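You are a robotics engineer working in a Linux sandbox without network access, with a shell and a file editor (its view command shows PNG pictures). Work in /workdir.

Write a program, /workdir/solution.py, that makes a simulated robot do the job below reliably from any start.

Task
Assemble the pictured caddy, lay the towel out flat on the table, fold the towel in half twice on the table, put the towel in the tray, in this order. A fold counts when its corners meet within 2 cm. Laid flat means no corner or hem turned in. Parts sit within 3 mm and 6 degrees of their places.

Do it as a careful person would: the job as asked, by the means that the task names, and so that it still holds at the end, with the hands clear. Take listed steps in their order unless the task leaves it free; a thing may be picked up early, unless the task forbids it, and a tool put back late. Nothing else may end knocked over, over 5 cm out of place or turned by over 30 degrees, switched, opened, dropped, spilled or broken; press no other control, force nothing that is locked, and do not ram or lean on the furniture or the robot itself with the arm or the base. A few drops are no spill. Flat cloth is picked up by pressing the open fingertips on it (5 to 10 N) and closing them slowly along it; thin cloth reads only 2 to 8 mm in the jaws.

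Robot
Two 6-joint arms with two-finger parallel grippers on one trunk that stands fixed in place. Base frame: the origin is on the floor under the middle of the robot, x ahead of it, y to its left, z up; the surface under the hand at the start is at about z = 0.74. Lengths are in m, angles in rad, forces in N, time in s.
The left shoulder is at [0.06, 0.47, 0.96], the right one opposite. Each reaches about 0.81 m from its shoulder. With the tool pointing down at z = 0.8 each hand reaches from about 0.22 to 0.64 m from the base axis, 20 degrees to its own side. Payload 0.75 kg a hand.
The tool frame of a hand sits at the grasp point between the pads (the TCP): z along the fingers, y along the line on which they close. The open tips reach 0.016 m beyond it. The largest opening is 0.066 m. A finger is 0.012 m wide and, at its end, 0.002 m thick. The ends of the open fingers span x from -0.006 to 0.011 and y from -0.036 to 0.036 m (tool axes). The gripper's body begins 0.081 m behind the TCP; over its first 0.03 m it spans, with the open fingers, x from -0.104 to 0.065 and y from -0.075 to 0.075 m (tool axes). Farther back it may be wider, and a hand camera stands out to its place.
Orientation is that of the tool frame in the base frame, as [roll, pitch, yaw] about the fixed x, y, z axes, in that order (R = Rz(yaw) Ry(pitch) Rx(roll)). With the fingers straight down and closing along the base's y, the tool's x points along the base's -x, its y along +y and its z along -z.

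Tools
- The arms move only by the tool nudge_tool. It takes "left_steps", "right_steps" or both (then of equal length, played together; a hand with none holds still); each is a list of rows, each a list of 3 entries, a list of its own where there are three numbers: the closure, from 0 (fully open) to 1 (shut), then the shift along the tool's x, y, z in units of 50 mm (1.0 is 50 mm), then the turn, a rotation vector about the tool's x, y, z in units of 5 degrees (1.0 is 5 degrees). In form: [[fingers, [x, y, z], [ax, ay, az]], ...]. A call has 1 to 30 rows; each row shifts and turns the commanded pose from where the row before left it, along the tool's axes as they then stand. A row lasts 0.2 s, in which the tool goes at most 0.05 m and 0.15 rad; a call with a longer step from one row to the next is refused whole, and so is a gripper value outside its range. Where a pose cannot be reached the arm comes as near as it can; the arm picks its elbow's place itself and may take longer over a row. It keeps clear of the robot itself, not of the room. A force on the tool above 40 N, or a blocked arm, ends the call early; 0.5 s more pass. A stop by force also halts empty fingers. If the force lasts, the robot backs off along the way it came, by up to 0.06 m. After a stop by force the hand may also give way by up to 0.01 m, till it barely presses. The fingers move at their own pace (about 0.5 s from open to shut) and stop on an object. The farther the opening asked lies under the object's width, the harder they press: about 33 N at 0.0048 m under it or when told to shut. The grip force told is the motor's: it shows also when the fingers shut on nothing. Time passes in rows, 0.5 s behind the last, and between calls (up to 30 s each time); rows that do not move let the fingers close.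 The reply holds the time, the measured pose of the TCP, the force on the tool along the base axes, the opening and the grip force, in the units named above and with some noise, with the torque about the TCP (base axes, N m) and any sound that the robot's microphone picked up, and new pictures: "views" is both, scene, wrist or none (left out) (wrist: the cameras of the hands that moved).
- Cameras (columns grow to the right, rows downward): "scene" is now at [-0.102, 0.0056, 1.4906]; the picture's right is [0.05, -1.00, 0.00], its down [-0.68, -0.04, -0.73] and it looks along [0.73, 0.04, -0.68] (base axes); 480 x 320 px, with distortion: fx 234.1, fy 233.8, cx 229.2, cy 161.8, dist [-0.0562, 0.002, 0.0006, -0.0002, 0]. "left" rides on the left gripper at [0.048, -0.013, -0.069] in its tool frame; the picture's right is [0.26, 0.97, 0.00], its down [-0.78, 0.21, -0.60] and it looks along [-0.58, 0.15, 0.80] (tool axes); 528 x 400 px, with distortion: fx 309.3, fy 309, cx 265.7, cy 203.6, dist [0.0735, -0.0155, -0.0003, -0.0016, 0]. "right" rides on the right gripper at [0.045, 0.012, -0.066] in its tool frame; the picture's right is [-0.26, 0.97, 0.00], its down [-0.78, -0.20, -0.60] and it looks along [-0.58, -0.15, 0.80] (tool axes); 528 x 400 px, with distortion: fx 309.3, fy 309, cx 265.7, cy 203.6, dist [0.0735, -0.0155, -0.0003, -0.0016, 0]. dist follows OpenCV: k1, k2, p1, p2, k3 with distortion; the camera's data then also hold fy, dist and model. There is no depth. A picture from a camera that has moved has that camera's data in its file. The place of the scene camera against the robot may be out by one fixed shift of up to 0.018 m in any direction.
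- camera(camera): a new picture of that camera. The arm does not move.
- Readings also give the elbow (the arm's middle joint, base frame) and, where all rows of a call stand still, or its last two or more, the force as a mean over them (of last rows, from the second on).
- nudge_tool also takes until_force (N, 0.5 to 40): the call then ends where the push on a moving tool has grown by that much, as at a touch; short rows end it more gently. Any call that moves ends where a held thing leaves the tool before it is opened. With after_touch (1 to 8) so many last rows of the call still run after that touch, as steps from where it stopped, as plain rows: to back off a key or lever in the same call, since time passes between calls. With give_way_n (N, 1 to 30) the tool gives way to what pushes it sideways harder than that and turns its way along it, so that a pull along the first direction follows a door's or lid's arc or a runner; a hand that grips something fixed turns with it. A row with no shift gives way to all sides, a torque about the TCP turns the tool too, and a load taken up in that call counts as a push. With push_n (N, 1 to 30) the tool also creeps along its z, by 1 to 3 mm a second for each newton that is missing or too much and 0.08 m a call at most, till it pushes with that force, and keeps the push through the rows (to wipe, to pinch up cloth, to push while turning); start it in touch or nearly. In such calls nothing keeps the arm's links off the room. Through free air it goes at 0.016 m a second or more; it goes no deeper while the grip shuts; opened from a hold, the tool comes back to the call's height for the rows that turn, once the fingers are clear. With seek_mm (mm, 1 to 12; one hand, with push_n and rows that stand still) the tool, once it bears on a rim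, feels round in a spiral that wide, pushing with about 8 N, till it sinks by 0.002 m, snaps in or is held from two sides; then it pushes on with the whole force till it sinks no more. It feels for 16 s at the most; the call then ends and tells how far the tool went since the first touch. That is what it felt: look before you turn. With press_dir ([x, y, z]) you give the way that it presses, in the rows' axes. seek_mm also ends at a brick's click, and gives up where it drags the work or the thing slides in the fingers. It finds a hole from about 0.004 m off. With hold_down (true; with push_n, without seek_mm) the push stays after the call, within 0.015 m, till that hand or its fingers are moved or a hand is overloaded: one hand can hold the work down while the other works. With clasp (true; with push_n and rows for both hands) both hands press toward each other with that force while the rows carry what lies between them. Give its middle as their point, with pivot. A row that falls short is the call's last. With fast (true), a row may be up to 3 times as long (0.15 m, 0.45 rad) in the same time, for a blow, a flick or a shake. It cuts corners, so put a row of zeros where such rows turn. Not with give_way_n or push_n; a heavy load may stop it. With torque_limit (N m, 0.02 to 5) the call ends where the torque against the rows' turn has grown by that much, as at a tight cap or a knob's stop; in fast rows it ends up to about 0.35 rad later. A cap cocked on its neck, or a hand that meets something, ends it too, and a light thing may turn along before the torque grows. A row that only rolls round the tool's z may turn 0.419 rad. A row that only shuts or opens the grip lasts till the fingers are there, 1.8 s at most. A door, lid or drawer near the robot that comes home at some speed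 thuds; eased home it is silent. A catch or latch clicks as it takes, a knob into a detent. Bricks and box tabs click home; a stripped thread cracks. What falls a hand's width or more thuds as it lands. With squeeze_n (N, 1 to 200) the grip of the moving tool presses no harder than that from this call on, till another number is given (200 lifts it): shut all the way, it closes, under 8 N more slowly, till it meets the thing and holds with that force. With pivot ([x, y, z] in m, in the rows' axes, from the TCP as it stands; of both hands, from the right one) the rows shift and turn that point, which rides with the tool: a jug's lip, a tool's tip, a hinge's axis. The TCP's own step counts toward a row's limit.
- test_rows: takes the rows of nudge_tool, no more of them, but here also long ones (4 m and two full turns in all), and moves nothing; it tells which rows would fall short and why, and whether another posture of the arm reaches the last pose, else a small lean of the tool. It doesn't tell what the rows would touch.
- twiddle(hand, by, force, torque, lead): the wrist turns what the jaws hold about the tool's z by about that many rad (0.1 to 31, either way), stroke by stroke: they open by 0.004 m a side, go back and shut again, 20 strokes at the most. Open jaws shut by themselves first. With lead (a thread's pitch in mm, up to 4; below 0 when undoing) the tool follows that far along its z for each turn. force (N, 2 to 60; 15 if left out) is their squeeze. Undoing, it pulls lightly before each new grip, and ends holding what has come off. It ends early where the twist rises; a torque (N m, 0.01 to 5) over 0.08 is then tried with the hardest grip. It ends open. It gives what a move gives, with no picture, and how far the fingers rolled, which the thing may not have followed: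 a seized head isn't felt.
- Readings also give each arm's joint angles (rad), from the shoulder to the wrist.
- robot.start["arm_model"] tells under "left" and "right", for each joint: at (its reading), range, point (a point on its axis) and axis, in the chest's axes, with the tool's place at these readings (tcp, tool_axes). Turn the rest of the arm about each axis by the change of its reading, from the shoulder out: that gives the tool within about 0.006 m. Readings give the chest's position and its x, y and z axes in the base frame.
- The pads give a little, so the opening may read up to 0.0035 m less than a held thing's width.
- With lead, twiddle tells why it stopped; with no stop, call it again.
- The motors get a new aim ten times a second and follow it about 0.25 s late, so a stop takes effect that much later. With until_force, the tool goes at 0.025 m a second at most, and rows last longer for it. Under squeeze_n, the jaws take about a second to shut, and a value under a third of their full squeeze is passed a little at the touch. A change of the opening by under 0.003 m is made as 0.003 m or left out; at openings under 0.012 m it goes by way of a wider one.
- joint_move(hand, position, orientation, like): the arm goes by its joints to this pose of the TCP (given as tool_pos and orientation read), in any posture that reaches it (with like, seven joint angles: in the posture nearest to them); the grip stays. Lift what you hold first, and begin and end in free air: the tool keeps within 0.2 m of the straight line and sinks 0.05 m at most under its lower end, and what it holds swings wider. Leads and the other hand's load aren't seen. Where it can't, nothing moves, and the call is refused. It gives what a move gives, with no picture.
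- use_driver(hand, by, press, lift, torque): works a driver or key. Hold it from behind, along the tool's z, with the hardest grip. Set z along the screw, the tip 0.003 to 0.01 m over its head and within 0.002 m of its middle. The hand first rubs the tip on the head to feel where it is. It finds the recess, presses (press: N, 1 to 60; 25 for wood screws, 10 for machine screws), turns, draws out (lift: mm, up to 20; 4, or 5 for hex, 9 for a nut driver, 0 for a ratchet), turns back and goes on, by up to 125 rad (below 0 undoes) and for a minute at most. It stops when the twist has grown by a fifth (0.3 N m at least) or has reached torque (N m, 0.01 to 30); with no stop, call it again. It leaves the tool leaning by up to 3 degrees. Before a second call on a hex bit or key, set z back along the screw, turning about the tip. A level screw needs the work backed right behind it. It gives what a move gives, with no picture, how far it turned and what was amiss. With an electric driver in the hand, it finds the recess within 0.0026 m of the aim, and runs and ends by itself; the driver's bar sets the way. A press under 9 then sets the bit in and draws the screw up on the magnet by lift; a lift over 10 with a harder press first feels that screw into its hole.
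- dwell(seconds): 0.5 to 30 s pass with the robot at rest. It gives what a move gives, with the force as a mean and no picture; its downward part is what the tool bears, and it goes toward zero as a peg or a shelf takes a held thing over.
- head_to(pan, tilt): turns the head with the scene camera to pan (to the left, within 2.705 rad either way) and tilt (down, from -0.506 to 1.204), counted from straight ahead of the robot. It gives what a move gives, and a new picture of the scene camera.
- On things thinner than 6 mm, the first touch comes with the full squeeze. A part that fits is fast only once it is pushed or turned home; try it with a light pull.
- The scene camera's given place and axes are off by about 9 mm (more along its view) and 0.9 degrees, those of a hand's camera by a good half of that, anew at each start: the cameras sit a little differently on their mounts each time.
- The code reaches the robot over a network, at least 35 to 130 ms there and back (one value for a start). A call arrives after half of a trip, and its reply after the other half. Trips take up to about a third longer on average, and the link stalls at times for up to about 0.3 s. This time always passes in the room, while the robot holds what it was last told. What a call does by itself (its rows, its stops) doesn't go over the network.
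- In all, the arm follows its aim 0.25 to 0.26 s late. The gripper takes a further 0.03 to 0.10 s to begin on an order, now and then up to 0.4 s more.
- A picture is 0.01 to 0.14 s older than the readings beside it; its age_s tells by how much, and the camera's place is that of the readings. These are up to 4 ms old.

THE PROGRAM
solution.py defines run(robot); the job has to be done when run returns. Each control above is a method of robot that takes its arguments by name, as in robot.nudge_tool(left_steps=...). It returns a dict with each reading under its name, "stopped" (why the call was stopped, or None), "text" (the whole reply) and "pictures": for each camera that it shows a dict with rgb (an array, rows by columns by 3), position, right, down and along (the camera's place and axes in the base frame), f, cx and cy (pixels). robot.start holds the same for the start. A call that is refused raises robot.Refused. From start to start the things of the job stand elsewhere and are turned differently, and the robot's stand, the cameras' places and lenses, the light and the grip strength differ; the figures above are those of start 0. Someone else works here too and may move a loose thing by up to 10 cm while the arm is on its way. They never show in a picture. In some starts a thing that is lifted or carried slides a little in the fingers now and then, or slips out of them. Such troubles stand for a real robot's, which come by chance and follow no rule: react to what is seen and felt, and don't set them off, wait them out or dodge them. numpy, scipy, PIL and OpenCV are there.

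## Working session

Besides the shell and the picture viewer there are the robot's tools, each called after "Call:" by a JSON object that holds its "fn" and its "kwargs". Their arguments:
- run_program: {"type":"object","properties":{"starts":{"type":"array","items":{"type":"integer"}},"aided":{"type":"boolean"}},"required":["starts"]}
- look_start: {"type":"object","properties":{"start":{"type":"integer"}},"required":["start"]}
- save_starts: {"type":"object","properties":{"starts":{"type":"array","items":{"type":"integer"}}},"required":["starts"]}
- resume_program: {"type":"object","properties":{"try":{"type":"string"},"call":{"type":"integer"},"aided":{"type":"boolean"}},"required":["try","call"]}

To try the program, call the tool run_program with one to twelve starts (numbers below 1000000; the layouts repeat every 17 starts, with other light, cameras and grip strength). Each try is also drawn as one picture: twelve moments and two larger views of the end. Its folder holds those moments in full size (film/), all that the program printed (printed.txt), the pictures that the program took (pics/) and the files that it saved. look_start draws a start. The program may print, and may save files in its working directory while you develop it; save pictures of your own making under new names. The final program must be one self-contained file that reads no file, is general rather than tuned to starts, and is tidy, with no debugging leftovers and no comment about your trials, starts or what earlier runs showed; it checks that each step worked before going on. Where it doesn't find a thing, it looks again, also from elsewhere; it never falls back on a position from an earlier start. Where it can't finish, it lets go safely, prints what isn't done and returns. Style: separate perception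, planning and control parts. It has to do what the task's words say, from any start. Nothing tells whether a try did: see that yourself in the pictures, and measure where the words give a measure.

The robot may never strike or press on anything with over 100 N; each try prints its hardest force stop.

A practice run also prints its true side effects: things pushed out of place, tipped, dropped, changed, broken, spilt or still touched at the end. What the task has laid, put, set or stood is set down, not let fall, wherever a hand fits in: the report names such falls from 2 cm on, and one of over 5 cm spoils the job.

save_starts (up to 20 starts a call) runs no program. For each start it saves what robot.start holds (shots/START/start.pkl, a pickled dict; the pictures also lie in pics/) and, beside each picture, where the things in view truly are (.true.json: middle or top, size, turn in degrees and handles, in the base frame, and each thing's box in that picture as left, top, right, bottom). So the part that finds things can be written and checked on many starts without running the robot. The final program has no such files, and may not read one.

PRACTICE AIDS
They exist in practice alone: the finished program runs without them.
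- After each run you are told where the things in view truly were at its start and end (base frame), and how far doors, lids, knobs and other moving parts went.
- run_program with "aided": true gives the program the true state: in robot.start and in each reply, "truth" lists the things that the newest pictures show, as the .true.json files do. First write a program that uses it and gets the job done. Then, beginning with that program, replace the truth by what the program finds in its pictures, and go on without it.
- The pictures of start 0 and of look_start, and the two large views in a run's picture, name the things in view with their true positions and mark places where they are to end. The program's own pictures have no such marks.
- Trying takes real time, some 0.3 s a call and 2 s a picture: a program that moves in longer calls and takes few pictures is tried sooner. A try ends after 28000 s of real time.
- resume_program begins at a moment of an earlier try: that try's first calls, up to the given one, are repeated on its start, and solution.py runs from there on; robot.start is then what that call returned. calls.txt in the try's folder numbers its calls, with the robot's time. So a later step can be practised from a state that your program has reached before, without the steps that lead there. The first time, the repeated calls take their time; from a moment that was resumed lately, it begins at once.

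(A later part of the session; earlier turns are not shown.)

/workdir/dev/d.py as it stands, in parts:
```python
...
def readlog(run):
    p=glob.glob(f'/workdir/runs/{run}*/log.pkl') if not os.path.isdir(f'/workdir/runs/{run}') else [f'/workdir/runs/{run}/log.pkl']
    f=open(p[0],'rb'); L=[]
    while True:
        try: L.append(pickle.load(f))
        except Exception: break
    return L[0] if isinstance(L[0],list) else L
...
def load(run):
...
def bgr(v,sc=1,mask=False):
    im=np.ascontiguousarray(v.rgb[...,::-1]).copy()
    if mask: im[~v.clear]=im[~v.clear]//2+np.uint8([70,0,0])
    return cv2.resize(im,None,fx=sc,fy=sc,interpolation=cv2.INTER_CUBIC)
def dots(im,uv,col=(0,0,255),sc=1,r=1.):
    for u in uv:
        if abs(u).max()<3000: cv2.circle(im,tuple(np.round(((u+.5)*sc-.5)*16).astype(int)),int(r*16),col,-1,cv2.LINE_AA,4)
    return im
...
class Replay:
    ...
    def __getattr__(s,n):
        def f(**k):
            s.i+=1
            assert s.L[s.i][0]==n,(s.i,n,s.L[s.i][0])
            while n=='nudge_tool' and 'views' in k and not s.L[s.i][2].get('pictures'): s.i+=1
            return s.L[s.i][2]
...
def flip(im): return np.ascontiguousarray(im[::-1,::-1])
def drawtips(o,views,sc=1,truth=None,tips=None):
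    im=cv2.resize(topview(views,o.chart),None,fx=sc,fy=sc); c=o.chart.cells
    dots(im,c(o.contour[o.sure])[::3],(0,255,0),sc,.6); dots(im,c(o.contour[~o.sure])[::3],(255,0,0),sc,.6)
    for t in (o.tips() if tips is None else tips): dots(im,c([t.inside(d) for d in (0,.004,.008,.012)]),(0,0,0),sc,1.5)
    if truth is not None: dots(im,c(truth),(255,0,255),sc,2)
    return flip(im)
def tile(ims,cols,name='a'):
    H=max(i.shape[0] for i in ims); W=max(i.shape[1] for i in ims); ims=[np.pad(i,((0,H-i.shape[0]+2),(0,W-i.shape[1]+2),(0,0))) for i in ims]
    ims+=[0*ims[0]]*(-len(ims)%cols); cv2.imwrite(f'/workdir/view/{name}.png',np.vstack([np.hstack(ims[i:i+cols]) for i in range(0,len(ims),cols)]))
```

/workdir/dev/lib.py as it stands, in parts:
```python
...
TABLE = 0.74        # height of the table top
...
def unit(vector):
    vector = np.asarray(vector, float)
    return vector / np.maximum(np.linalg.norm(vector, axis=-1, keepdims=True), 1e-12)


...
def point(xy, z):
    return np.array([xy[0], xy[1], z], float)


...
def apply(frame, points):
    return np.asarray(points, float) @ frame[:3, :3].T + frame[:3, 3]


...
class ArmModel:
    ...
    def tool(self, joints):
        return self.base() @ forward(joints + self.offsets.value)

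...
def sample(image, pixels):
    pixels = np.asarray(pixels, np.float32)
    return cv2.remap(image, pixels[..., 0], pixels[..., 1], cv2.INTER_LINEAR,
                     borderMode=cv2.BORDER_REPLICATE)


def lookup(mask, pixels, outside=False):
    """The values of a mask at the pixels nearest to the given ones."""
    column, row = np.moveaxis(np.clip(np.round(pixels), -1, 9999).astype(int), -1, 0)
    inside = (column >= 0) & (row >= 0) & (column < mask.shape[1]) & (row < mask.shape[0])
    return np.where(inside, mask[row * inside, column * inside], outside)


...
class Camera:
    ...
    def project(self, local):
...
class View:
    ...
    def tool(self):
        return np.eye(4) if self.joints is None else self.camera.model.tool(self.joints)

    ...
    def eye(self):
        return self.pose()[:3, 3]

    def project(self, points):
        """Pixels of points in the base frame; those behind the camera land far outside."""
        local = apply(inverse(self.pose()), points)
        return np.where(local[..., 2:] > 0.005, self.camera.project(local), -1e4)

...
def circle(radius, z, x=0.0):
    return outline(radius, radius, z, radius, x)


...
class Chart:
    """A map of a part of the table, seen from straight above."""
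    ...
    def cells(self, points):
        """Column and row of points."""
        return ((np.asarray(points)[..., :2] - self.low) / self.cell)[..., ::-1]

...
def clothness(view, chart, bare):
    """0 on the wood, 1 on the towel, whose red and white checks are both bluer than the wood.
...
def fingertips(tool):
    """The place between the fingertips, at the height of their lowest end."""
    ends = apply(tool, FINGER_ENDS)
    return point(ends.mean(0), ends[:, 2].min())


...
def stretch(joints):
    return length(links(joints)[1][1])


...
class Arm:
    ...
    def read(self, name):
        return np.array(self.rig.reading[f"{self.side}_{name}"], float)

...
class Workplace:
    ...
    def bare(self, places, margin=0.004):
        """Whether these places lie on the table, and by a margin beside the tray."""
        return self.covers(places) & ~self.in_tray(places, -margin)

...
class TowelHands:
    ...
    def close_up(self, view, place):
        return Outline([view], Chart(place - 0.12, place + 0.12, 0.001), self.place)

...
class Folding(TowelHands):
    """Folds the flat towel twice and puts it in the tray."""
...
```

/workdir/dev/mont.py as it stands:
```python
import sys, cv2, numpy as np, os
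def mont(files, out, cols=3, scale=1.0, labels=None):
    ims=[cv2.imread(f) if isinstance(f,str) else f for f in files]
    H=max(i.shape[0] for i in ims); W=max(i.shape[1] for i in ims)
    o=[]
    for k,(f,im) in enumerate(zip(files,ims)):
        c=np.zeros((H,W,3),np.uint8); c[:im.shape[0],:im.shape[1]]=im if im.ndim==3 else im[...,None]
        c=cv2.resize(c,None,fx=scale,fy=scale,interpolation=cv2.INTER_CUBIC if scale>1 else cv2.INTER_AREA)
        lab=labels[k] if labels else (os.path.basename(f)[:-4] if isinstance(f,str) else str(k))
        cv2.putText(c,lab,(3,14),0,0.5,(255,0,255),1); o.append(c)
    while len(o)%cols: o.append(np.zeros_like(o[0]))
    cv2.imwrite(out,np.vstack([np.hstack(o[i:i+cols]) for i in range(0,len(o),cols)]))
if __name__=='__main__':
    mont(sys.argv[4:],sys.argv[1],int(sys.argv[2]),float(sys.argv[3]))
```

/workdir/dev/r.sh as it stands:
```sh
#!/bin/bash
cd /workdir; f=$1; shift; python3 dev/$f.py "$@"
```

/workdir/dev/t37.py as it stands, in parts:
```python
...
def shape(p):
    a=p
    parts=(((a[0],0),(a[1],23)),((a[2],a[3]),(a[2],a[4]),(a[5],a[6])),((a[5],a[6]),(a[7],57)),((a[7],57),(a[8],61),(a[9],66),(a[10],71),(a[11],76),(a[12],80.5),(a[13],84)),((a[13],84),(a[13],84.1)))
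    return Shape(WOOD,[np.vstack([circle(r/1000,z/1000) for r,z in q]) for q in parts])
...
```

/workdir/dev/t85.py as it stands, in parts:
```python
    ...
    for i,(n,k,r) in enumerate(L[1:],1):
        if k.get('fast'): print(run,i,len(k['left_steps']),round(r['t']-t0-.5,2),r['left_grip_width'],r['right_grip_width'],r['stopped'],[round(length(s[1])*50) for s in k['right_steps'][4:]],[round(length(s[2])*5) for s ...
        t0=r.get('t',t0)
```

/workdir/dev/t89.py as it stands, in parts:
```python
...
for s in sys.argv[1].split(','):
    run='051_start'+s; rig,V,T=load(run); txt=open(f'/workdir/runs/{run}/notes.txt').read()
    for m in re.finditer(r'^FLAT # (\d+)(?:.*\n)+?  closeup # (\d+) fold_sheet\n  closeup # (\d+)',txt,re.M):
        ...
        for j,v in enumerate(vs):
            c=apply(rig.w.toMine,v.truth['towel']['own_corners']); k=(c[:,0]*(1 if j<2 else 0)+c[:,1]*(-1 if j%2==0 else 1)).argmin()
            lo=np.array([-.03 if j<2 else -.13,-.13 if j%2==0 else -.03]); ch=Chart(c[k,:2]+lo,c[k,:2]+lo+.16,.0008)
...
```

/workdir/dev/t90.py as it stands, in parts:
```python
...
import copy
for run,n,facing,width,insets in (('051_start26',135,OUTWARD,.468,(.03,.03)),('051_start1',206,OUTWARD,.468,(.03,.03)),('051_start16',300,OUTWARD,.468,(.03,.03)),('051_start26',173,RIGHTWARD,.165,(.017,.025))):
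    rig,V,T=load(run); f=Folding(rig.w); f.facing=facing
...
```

```bash
cd /workdir; cat > dev/t92.py <<'E'
from d import *
def trace(run,a,b):
    L=readlog(run); rig,V,T=load(run)
    for i,(n,k,r) in enumerate(L[:b+1]):
        rig.reading.update(r)
        if i>=a and n=='nudge_tool': print(' ',i,len(k.get('left_steps',k.get('right_steps'))),*[f'{x.side[0]} {np.round((x.tips-[0,0,.74])*1000).astype(int)} w{x.width*1000:.1f} F{x.read("ft_force").round().astype(int)} st{stretch(x.joints):.3f}' for x in (rig.left,rig.right)],'STOP' if r['stopped'] else '')
for a in sys.argv[1:]:
    run,p,q=a.split(':'); print(a); trace(run.replace('_','_start'),int(p),int(q))
E
dev/r.sh t92 051_0:200:243 051_26:147:157 051_6:124:130 051_8:199:213
```

```text
051_0:200:243
  200 17 l [208 542 401] w65.8 F[ 0 -2 -1] st0.410 r [ 189 -563  409] w13.4 F[-1  2 -2] st0.410 
  201 30 l [354 396  56] w0.0 F[0 1 0] st0.310 r [423  26  59] w0.0 F[-14 -19   2] st0.584 
  202 2 l [354 396  56] w0.0 F[0 0 1] st0.310 r [424  27  60] w0.0 F[ 9 13  1] st0.585 
  203 10 l [348 399   4] w0.0 F[ 4 -1  4] st0.303 r [422  23   3] w0.0 F[-10 -15   4] st0.583 
  204 5 l [344 399   1] w0.0 F[0 0 3] st0.301 r [422  23   2] w0.0 F[ 9 11  8] st0.583 
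  205 5 l [340 400  -1] w0.0 F[3 0 5] st0.299 r [422  23   2] w0.0 F[ 9 10  8] st0.583 
  206 5 l [337 401  -2] w0.0 F[ 4  0 10] st0.298 r [422  23   2] w0.0 F[10 13  9] st0.583 
  207 28 l [710 171   0] w0.0 F[ 8 -4 -1] st0.584 r [338 121   4] w0.0 F[ -6 -11  -1] st0.580 
  208 1 l [710 171   0] w0.0 F[ 9 -4 -2] st0.584 r [338 122   4] w0.0 F[-5 -9 -1] st0.581 
  209 6 l [709 171  60] w0.0 F[-9  4 -2] st0.581 r [337 123  61] w0.0 F[ 7 16 -1] st0.583 
  210 1 l [709 172  60] w65.8 F[ 1  0 -1] st0.581 r [337 123  62] w65.9 F[ 9 19 -2] st0.583 
  211 30 l [212 545 402] w65.8 F[5 1 7] st0.412 r [ 225 -567  413] w65.9 F[ 5 -2  7] st0.423 
  212 4 l [211 545 402] w65.8 F[3 2 6] st0.412 r [ 188 -564  408] w65.9 F[-2  1 -2] st0.409 
  214 25 l [280 192 126] w65.8 F[ 1 -2  3] st0.352 r [328  -3  84] w65.9 F[-3 -4 -1] st0.449 
  215 13 l [286 227  -1] w32.0 F[ 2 -2  5] st0.318 r [314 105   4] w31.8 F[ 2  3 10] st0.529 
  216 5 l [285 227  -1] w31.4 F[ 5 -5 13] st0.317 r [314 104   3] w31.8 F[ -6 -11  10] st0.529 
  217 11 l [298 225  -1] w2.6 F[ 2 -4 10] st0.312 r [326 107   3] w2.4 F[4 8 9] st0.528 
  218 1 l [298 226  -1] w2.6 F[ 2 -5 11] st0.312 r [326 107   3] w2.4 F[2 6 9] st0.528 
  219 6 l [299 225  12] w2.6 F[ 5 -5 -1] st0.312 r [325 107  12] w2.4 F[ 2  3 -2] st0.528 
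  223 8 l [241 226 122] w2.6 F[-2  3 -4] st0.326 r [242 105 116] w2.4 F[ 0 -2 -2] st0.506 
  224 14 l [241 226 192] w2.6 F[ 2 -2 -2] st0.358 r [243 104 197] w2.4 F[ -4 -10  -3] st0.525 
  226 11 l [379 225  76] w2.6 F[ 3 -3 -1] st0.408 r [376 106  79] w2.4 F[ 0 -1 -1] st0.565 
  230 18 l [241 211 193] w2.6 F[-1  3 -3] st0.370 r [244  90 195] w2.4 F[ -5 -11  -4] st0.512 
  232 11 l [375 212  78] w2.6 F[-6  4 -2] st0.413 r [379  93  80] w2.4 F[-1 -3  0] st0.555 
  236 19 l [243 196 194] w2.6 F[ 1 -2 -2] st0.381 r [244  79 195] w2.4 F[2 3 0] st0.502 
  238 11 l [376 196  76] w2.6 F[-1  1 -2] st0.423 r [378  76  79] w2.4 F[1 0 0] st0.541 
  242 11 l [446 242  13] w2.6 F[ 3 -2  0] st0.446 r [464 125  13] w2.6 F[ 7  7 -2] st0.577 
051_26:147:157
  147 17 l [209 547 410] w65.6 F[-2 -2 -5] st0.410 r [ 197 -561  407] w13.8 F[-2  2 -1] st0.409 
  148 30 l [354 464  56] w0.0 F[0 1 3] st0.298 r [438  75  67] w0.0 F[-12 -14   4] st0.580 
  149 4 l [354 464  56] w0.0 F[0 0 3] st0.298 r [420  96  51] w0.0 F[ 4  7 -1] st0.585 
  150 9 l [346 463   4] w0.0 F[2 0 4] st0.292 r [421  91   3] w0.0 F[ 7 11 10] st0.582 
  151 5 l [345 463   3] w0.0 F[-1  1  8] st0.291 r [421  91   3] w0.0 F[ 7 11  9] st0.582 
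  152 28 l [718 168   6] w0.0 F[-5  2  0] st0.583 r [343 115   3] w0.0 F[5 7 2] st0.583 
  153 1 l [718 168   7] w0.0 F[-4  2  1] st0.583 r [343 115   3] w0.0 F[5 7 1] st0.583 
  154 6 l [717 169  58] w0.0 F[ 22 -10  -4] st0.581 r [337 113  51] w0.0 F[-4 -7  0] st0.581 
  155 1 l [717 169  59] w65.9 F[ 8 -4 -3] st0.582 r [338 114  54] w65.9 F[ -5 -11  -2] st0.581 
  156 30 l [213 547 411] w65.9 F[3 2 5] st0.413 r [ 233 -562  410] w65.9 F[ 4 -3  5] st0.420 
  157 4 l [213 547 411] w65.9 F[2 2 5] st0.412 r [ 193 -561  405] w65.9 F[-1  1 -2] st0.407 
051_6:124:130
  124 17 l [212 539 409] w66.0 F[ -3  -4 -10] st0.411 r [ 190 -567  407] w13.8 F[1 2 0] st0.410 
  125 30 l [352 406  57] w0.0 F[ 1 -1  1] st0.303 r [415  33  59] w0.0 F[-15 -20   2] st0.581 
  126 3 l [352 406  57] w0.0 F[0 0 0] st0.303 r [417  34  64] w0.0 F[-15 -20   0] st0.582 
  127 10 l [348 406   4] w0.0 F[ 2 -1  6] st0.298 r [414  28   2] w0.0 F[4 7 4] st0.579 
  128 5 l [345 407   2] w0.0 F[ 3 -1  6] st0.297 r [414  28   1] w0.0 F[11 16  9] st0.579 
  129 5 l [345 407   2] w0.0 F[ 2  0 10] st0.297 r [414  28   1] w0.0 F[10 14  9] st0.579 
  130 28 l [710 237  -2] w0.0 F[ 2 -1 -1] st0.581 r [343 129   1] w0.0 F[10 23  2] st0.582 STOP
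051_8:199:213
  199 11 l [315 204   1] w2.4 F[ 3 -6 13] st0.330 r [328  63   1] w1.7 F[ 4 12 10] st0.495 
  200 1 l [315 204   1] w2.4 F[ 3 -5 14] st0.330 r [328  63   1] w1.7 F[ 5 12 10] st0.495 
  201 6 l [316 203  14] w2.4 F[ 2 -5  0] st0.329 r [327  61  11] w1.7 F[ 1  3 -2] st0.494 
  205 8 l [268 201 122] w2.4 F[ 4 -4  0] st0.361 r [264  63 118] w1.7 F[ 0  0 -2] st0.485 
  206 14 l [266 203 196] w2.4 F[-2  2 -3] st0.390 r [265  63 198] w1.7 F[0 0 0] st0.498 
  208 11 l [402 202  78] w2.4 F[-2  1 -1] st0.441 r [399  64  81] w1.7 F[0 2 1] st0.543 
  212 11 l [520 207  15] w2.4 F[ 3 -2  1] st0.531 r [518  67  13] w1.7 F[ 4  4 -2] st0.580 
```

```bash
cd /workdir; cat > dev/t93.py <<'E'
# the right hand's close-up before each fold-2 pinch, with outline, true corners and the pinch place
from d import *
import re
ims=[]
for s in sys.argv[1].split(','):
    run='051_start'+s; rig,V,T=load(run); txt=open(f'/workdir/runs/{run}/notes.txt').read(); f=Folding(rig.w)
    for m in re.finditer(r'pinch # (\d+) r \[32, -6\] at \[(-?\d+), (-?\d+)\]',txt):
        n,x,y=map(int,m.groups()); p=np.array([x,y])/1000
        v=[v for v in V['right'] if v.call<n-2][-1]; c=apply(rig.w.toMine,v.truth['towel']['own_corners'])
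        o=f.close_up(v,p); im=drawtips(o,[v],1.6,c[:,:2],[]); u=(np.array(im.shape[1::-1])-1-o.chart.cells(p)*1.6).astype(int); cv2.circle(im,tuple(u),4,(0,0,0),1)
        cv2.putText(im,f'{s}:{v.call} eye {np.round((v.eye()-point(p,.74))*1000)}',(2,11),0,.45,(255,255,0)); ims.append(im)
        v=[v for v in V['right'] if v.call<=n][-1]; ims.append(flip(bgr(v))[:384,70:454])
tile(ims,4)
E
dev/r.sh t93 0,2,8,10,16,26
```

```text
(no output)
```

View /workdir/view/a.png

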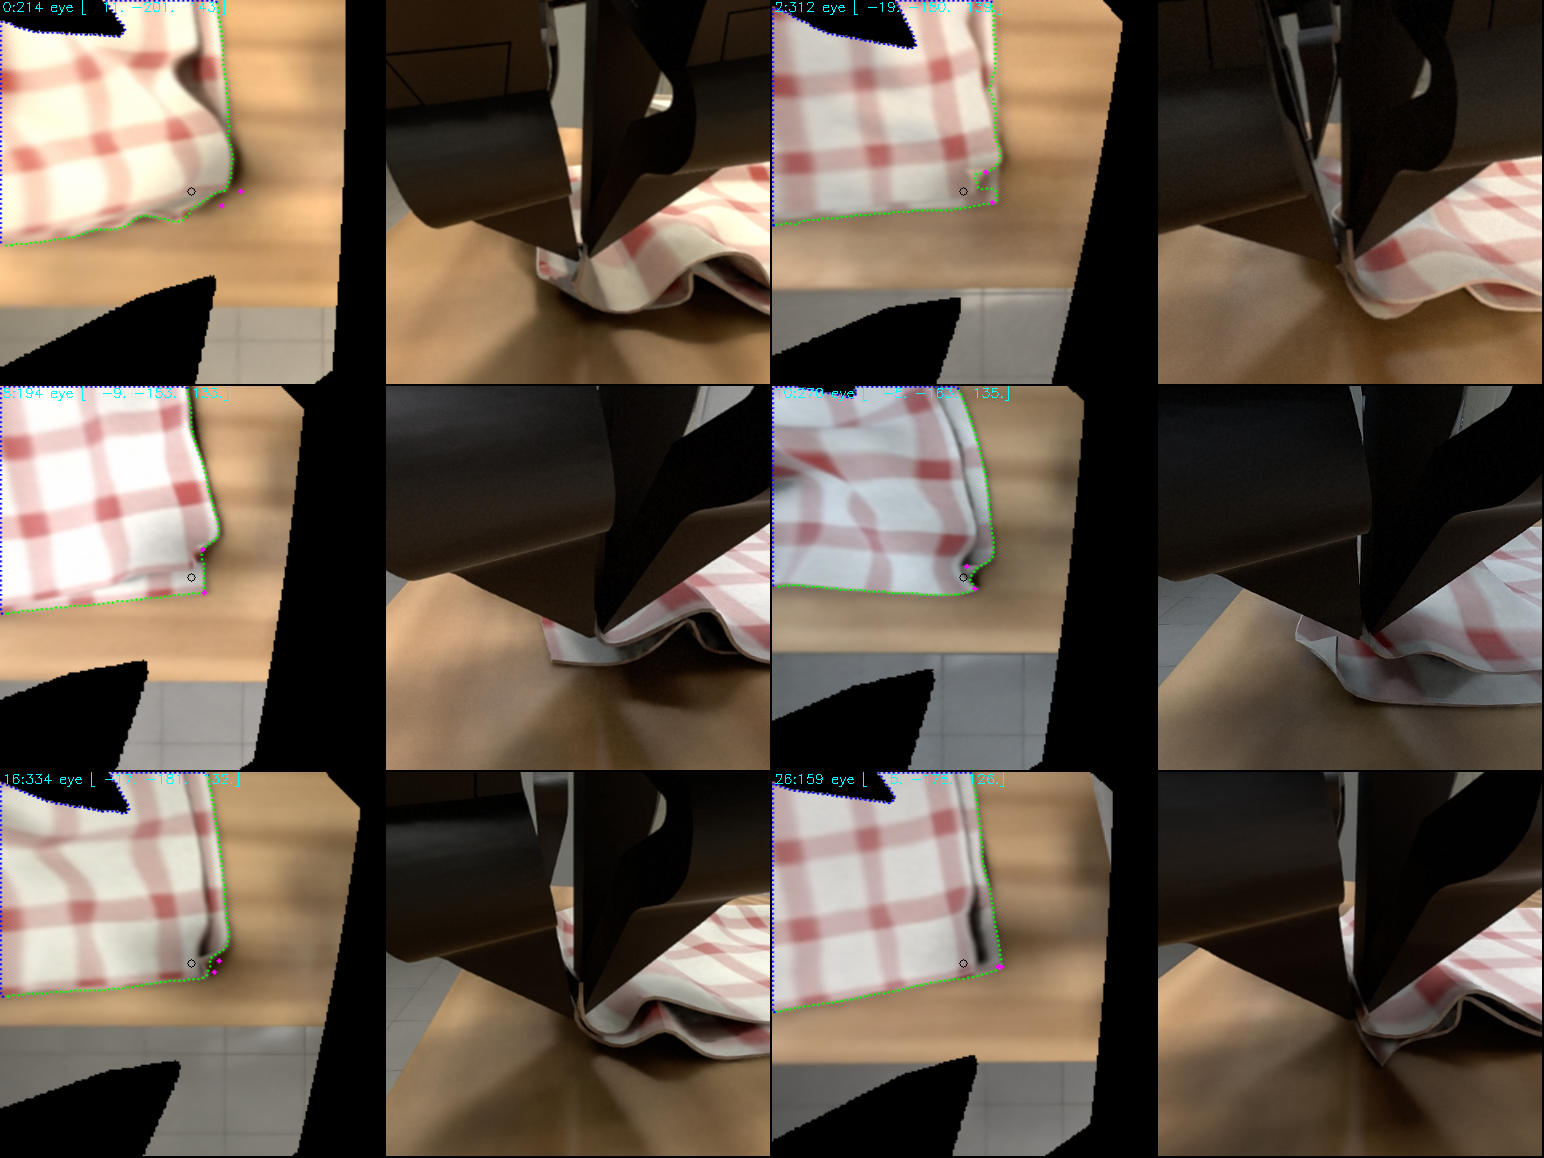

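```bash
cd /workdir; cat > dev/t94.py <<'E'
# cloth beyond the outer finger after a pinch
from d import *
import re
ims=[]
for run in sorted(d.split('/')[-1] for d in glob.glob('/workdir/runs/051_*')):
    rig,V,T=load(run); txt=open(f'/workdir/runs/{run}/notes.txt').read(); f=Folding(rig.w)
    for m in re.finditer(r'pinch # (\d+) (.) \[(32|40), -6\] at \[(-?\d+), (-?\d+)\].* w (\S+) c (.*)',txt):
        n=int(m[1]); side={'l':'left','r':'right'}[m[2]]; v=[v for v in V[side] if v.call<=n][-1]; tool=v.tool(); tips=fingertips(tool)
        out=point(-unit(tool[:2,1])*np.sign(tool[0,1]),0); lat=point(unit(tool[:2,0]),0)
        P=np.array([[point(tips,TABLE+.004)+o*out+l*lat for o in np.arange(.004,.031,.002)] for l in np.arange(-.002,.03,.002)])
        ch=Chart(tips-.12,tips+.12,.002); cl=clothness(v,ch,rig.w.bare(ch.xy)); uv=v.project(P)
        S=(sample(np.float32(cl),uv)>.5)&lookup(v.clear,uv); prof=S.sum(0)
        print(run[9:],n,m[2],m[3],m[6],prof,m[7][:70])
        im=bgr(v); dots(im,uv[S],(255,0,0),1,1); dots(im,uv[~S],(0,255,0),1,.6); im=flip(im)[130:370,130:390].copy(); cv2.putText(im,f'{run[9:]}:{n}{m[2]} {m[3]} w{m[6]}',(2,11),0,.45,(255,255,0)); ims.append(im)
tile(ims,6)
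E
dev/r.sh t94
```

```text
0 221 l 32 0.0026 [12  9  7  5  2  0  0  0  0  0  0  0  0  0] 1 [15, -136, 3] []
0 222 r 32 0.0024 [7 6 4 4 3 2 0 0 0 0 0 0 0 0] 1 [-11, -18, 3] [[-5, -27, 8]]
0 275 l 40 0.004 [0 0 0 0 0 0 0 0 0 0 0 0 0 0] 1 [153, -63, 7] []
0 276 r 40 0.0043 [0 0 0 0 0 0 0 0 0 0 0 0 0 0] 2 [2, -12, -3] [[3, -19, 12], [-1, -16, -7]]
10 278 l 32 0.0021 [9 5 2 0 0 0 0 0 0 0 0 0 0 0] 2 [-7, -110, -5] []
10 279 r 32 0.0021 [13 12 11 10  5  3  1  0  0  0  0  0  0  0] 2 [1, 2, 0] [[-6, -2, 1]]
16 340 l 32 0.0027 [0 0 0 0 0 0 0 0 0 0 0 0 0 0] 1 [7, -141, 2] []
16 341 r 32 0.002 [0 0 0 0 0 0 0 0 0 0 0 0 0 0] 1 [-1, -13, 13] [[-1, -13, 17]]
2 321 l 32 0.0027 [12  0  0  0  0  0  0  0  0  0  0  0  0  0] 2 [7, -137, -2] []
2 322 r 32 0.0027 [0 0 0 0 0 0 0 0 0 0 2 2 5 5] 2 [2, -11, -1] [[0, -16, 19]]
2 360 l 40 0.0027 [4 6 5 3 0 0 0 0 0 0 0 0 0 0] 2 [-7, -206, 22] []
2 361 r 40 0.003 [12 13 13 13 10 14 13  0  0  0  0  0  0  0] 3 [2, -10, -1] [[-2, -23, -5], [-13, -19, -10], [-5, -4, 25]]
2 371 l 40 0.0033 [0 0 0 0 0 0 0 0 0 0 0 0 0 0] 3 [-20, -200, -2] []
2 372 r 40 0.0024 [11 14 14 14  0  0  0  0  0  0  0  0  0  0] 3 [1, -6, 1] [[-2, -21, -9], [-11, -15, -12], [-8, -6, 31]]
2 383 l 40 0.003 [4 9 7 4 1 0 0 0 0 0 0 0 0 0] 2 [-45, -195, 25] []
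2 384 r 40 0.0018 [13 13 13 11  7  4  0  0  0  0  0  0  0  0] 3 [-9, -9, -10] [[4, -20, -6], [-3, -14, -10], [-9, -3, 28]]
26 165 l 32 0.0027 [6 0 0 0 0 0 0 0 0 0 0 0 0 0] 1 [19, -147, 0] []
26 166 r 32 0.0024 [0 0 0 0 0 0 0 0 0 0 0 0 0 0] 0 [6, -20, -4] [[1, -21, 10]]
26 209 l 40 0.0038 [0 0 0 0 0 0 0 0 0 0 0 0 0 0] 0 [-3, -209, 19] []
26 210 r 40 0.0038 [ 9 10 14 14 15 11  3  0  0  0  0  0  0  0] 2 [-1, -9, 3] [[-2, -4, 19], [2, -19, 8], [-14, -10, -12]]
6 448 l 32 0.0027 [3 3 4 3 3 3 3 3 3 4 3 2 1 0] 3 [48, -118, 10] []
6 449 r 32 0.0021 [0 0 0 0 0 0 0 0 0 0 0 0 0 0] 2 [7, -16, 4] [[2, -10, 15]]
8 203 l 32 0.0024 [13 11  5  0  0  0  0  0  0  0  0  0  0  0] 0 [-2, -144, -12] []
8 204 r 32 0.0017 [6 5 5 5 4 4 0 0 0 0 0 0 0 0] 1 [-2, -4, 12] [[-13, -1, -9]]
```

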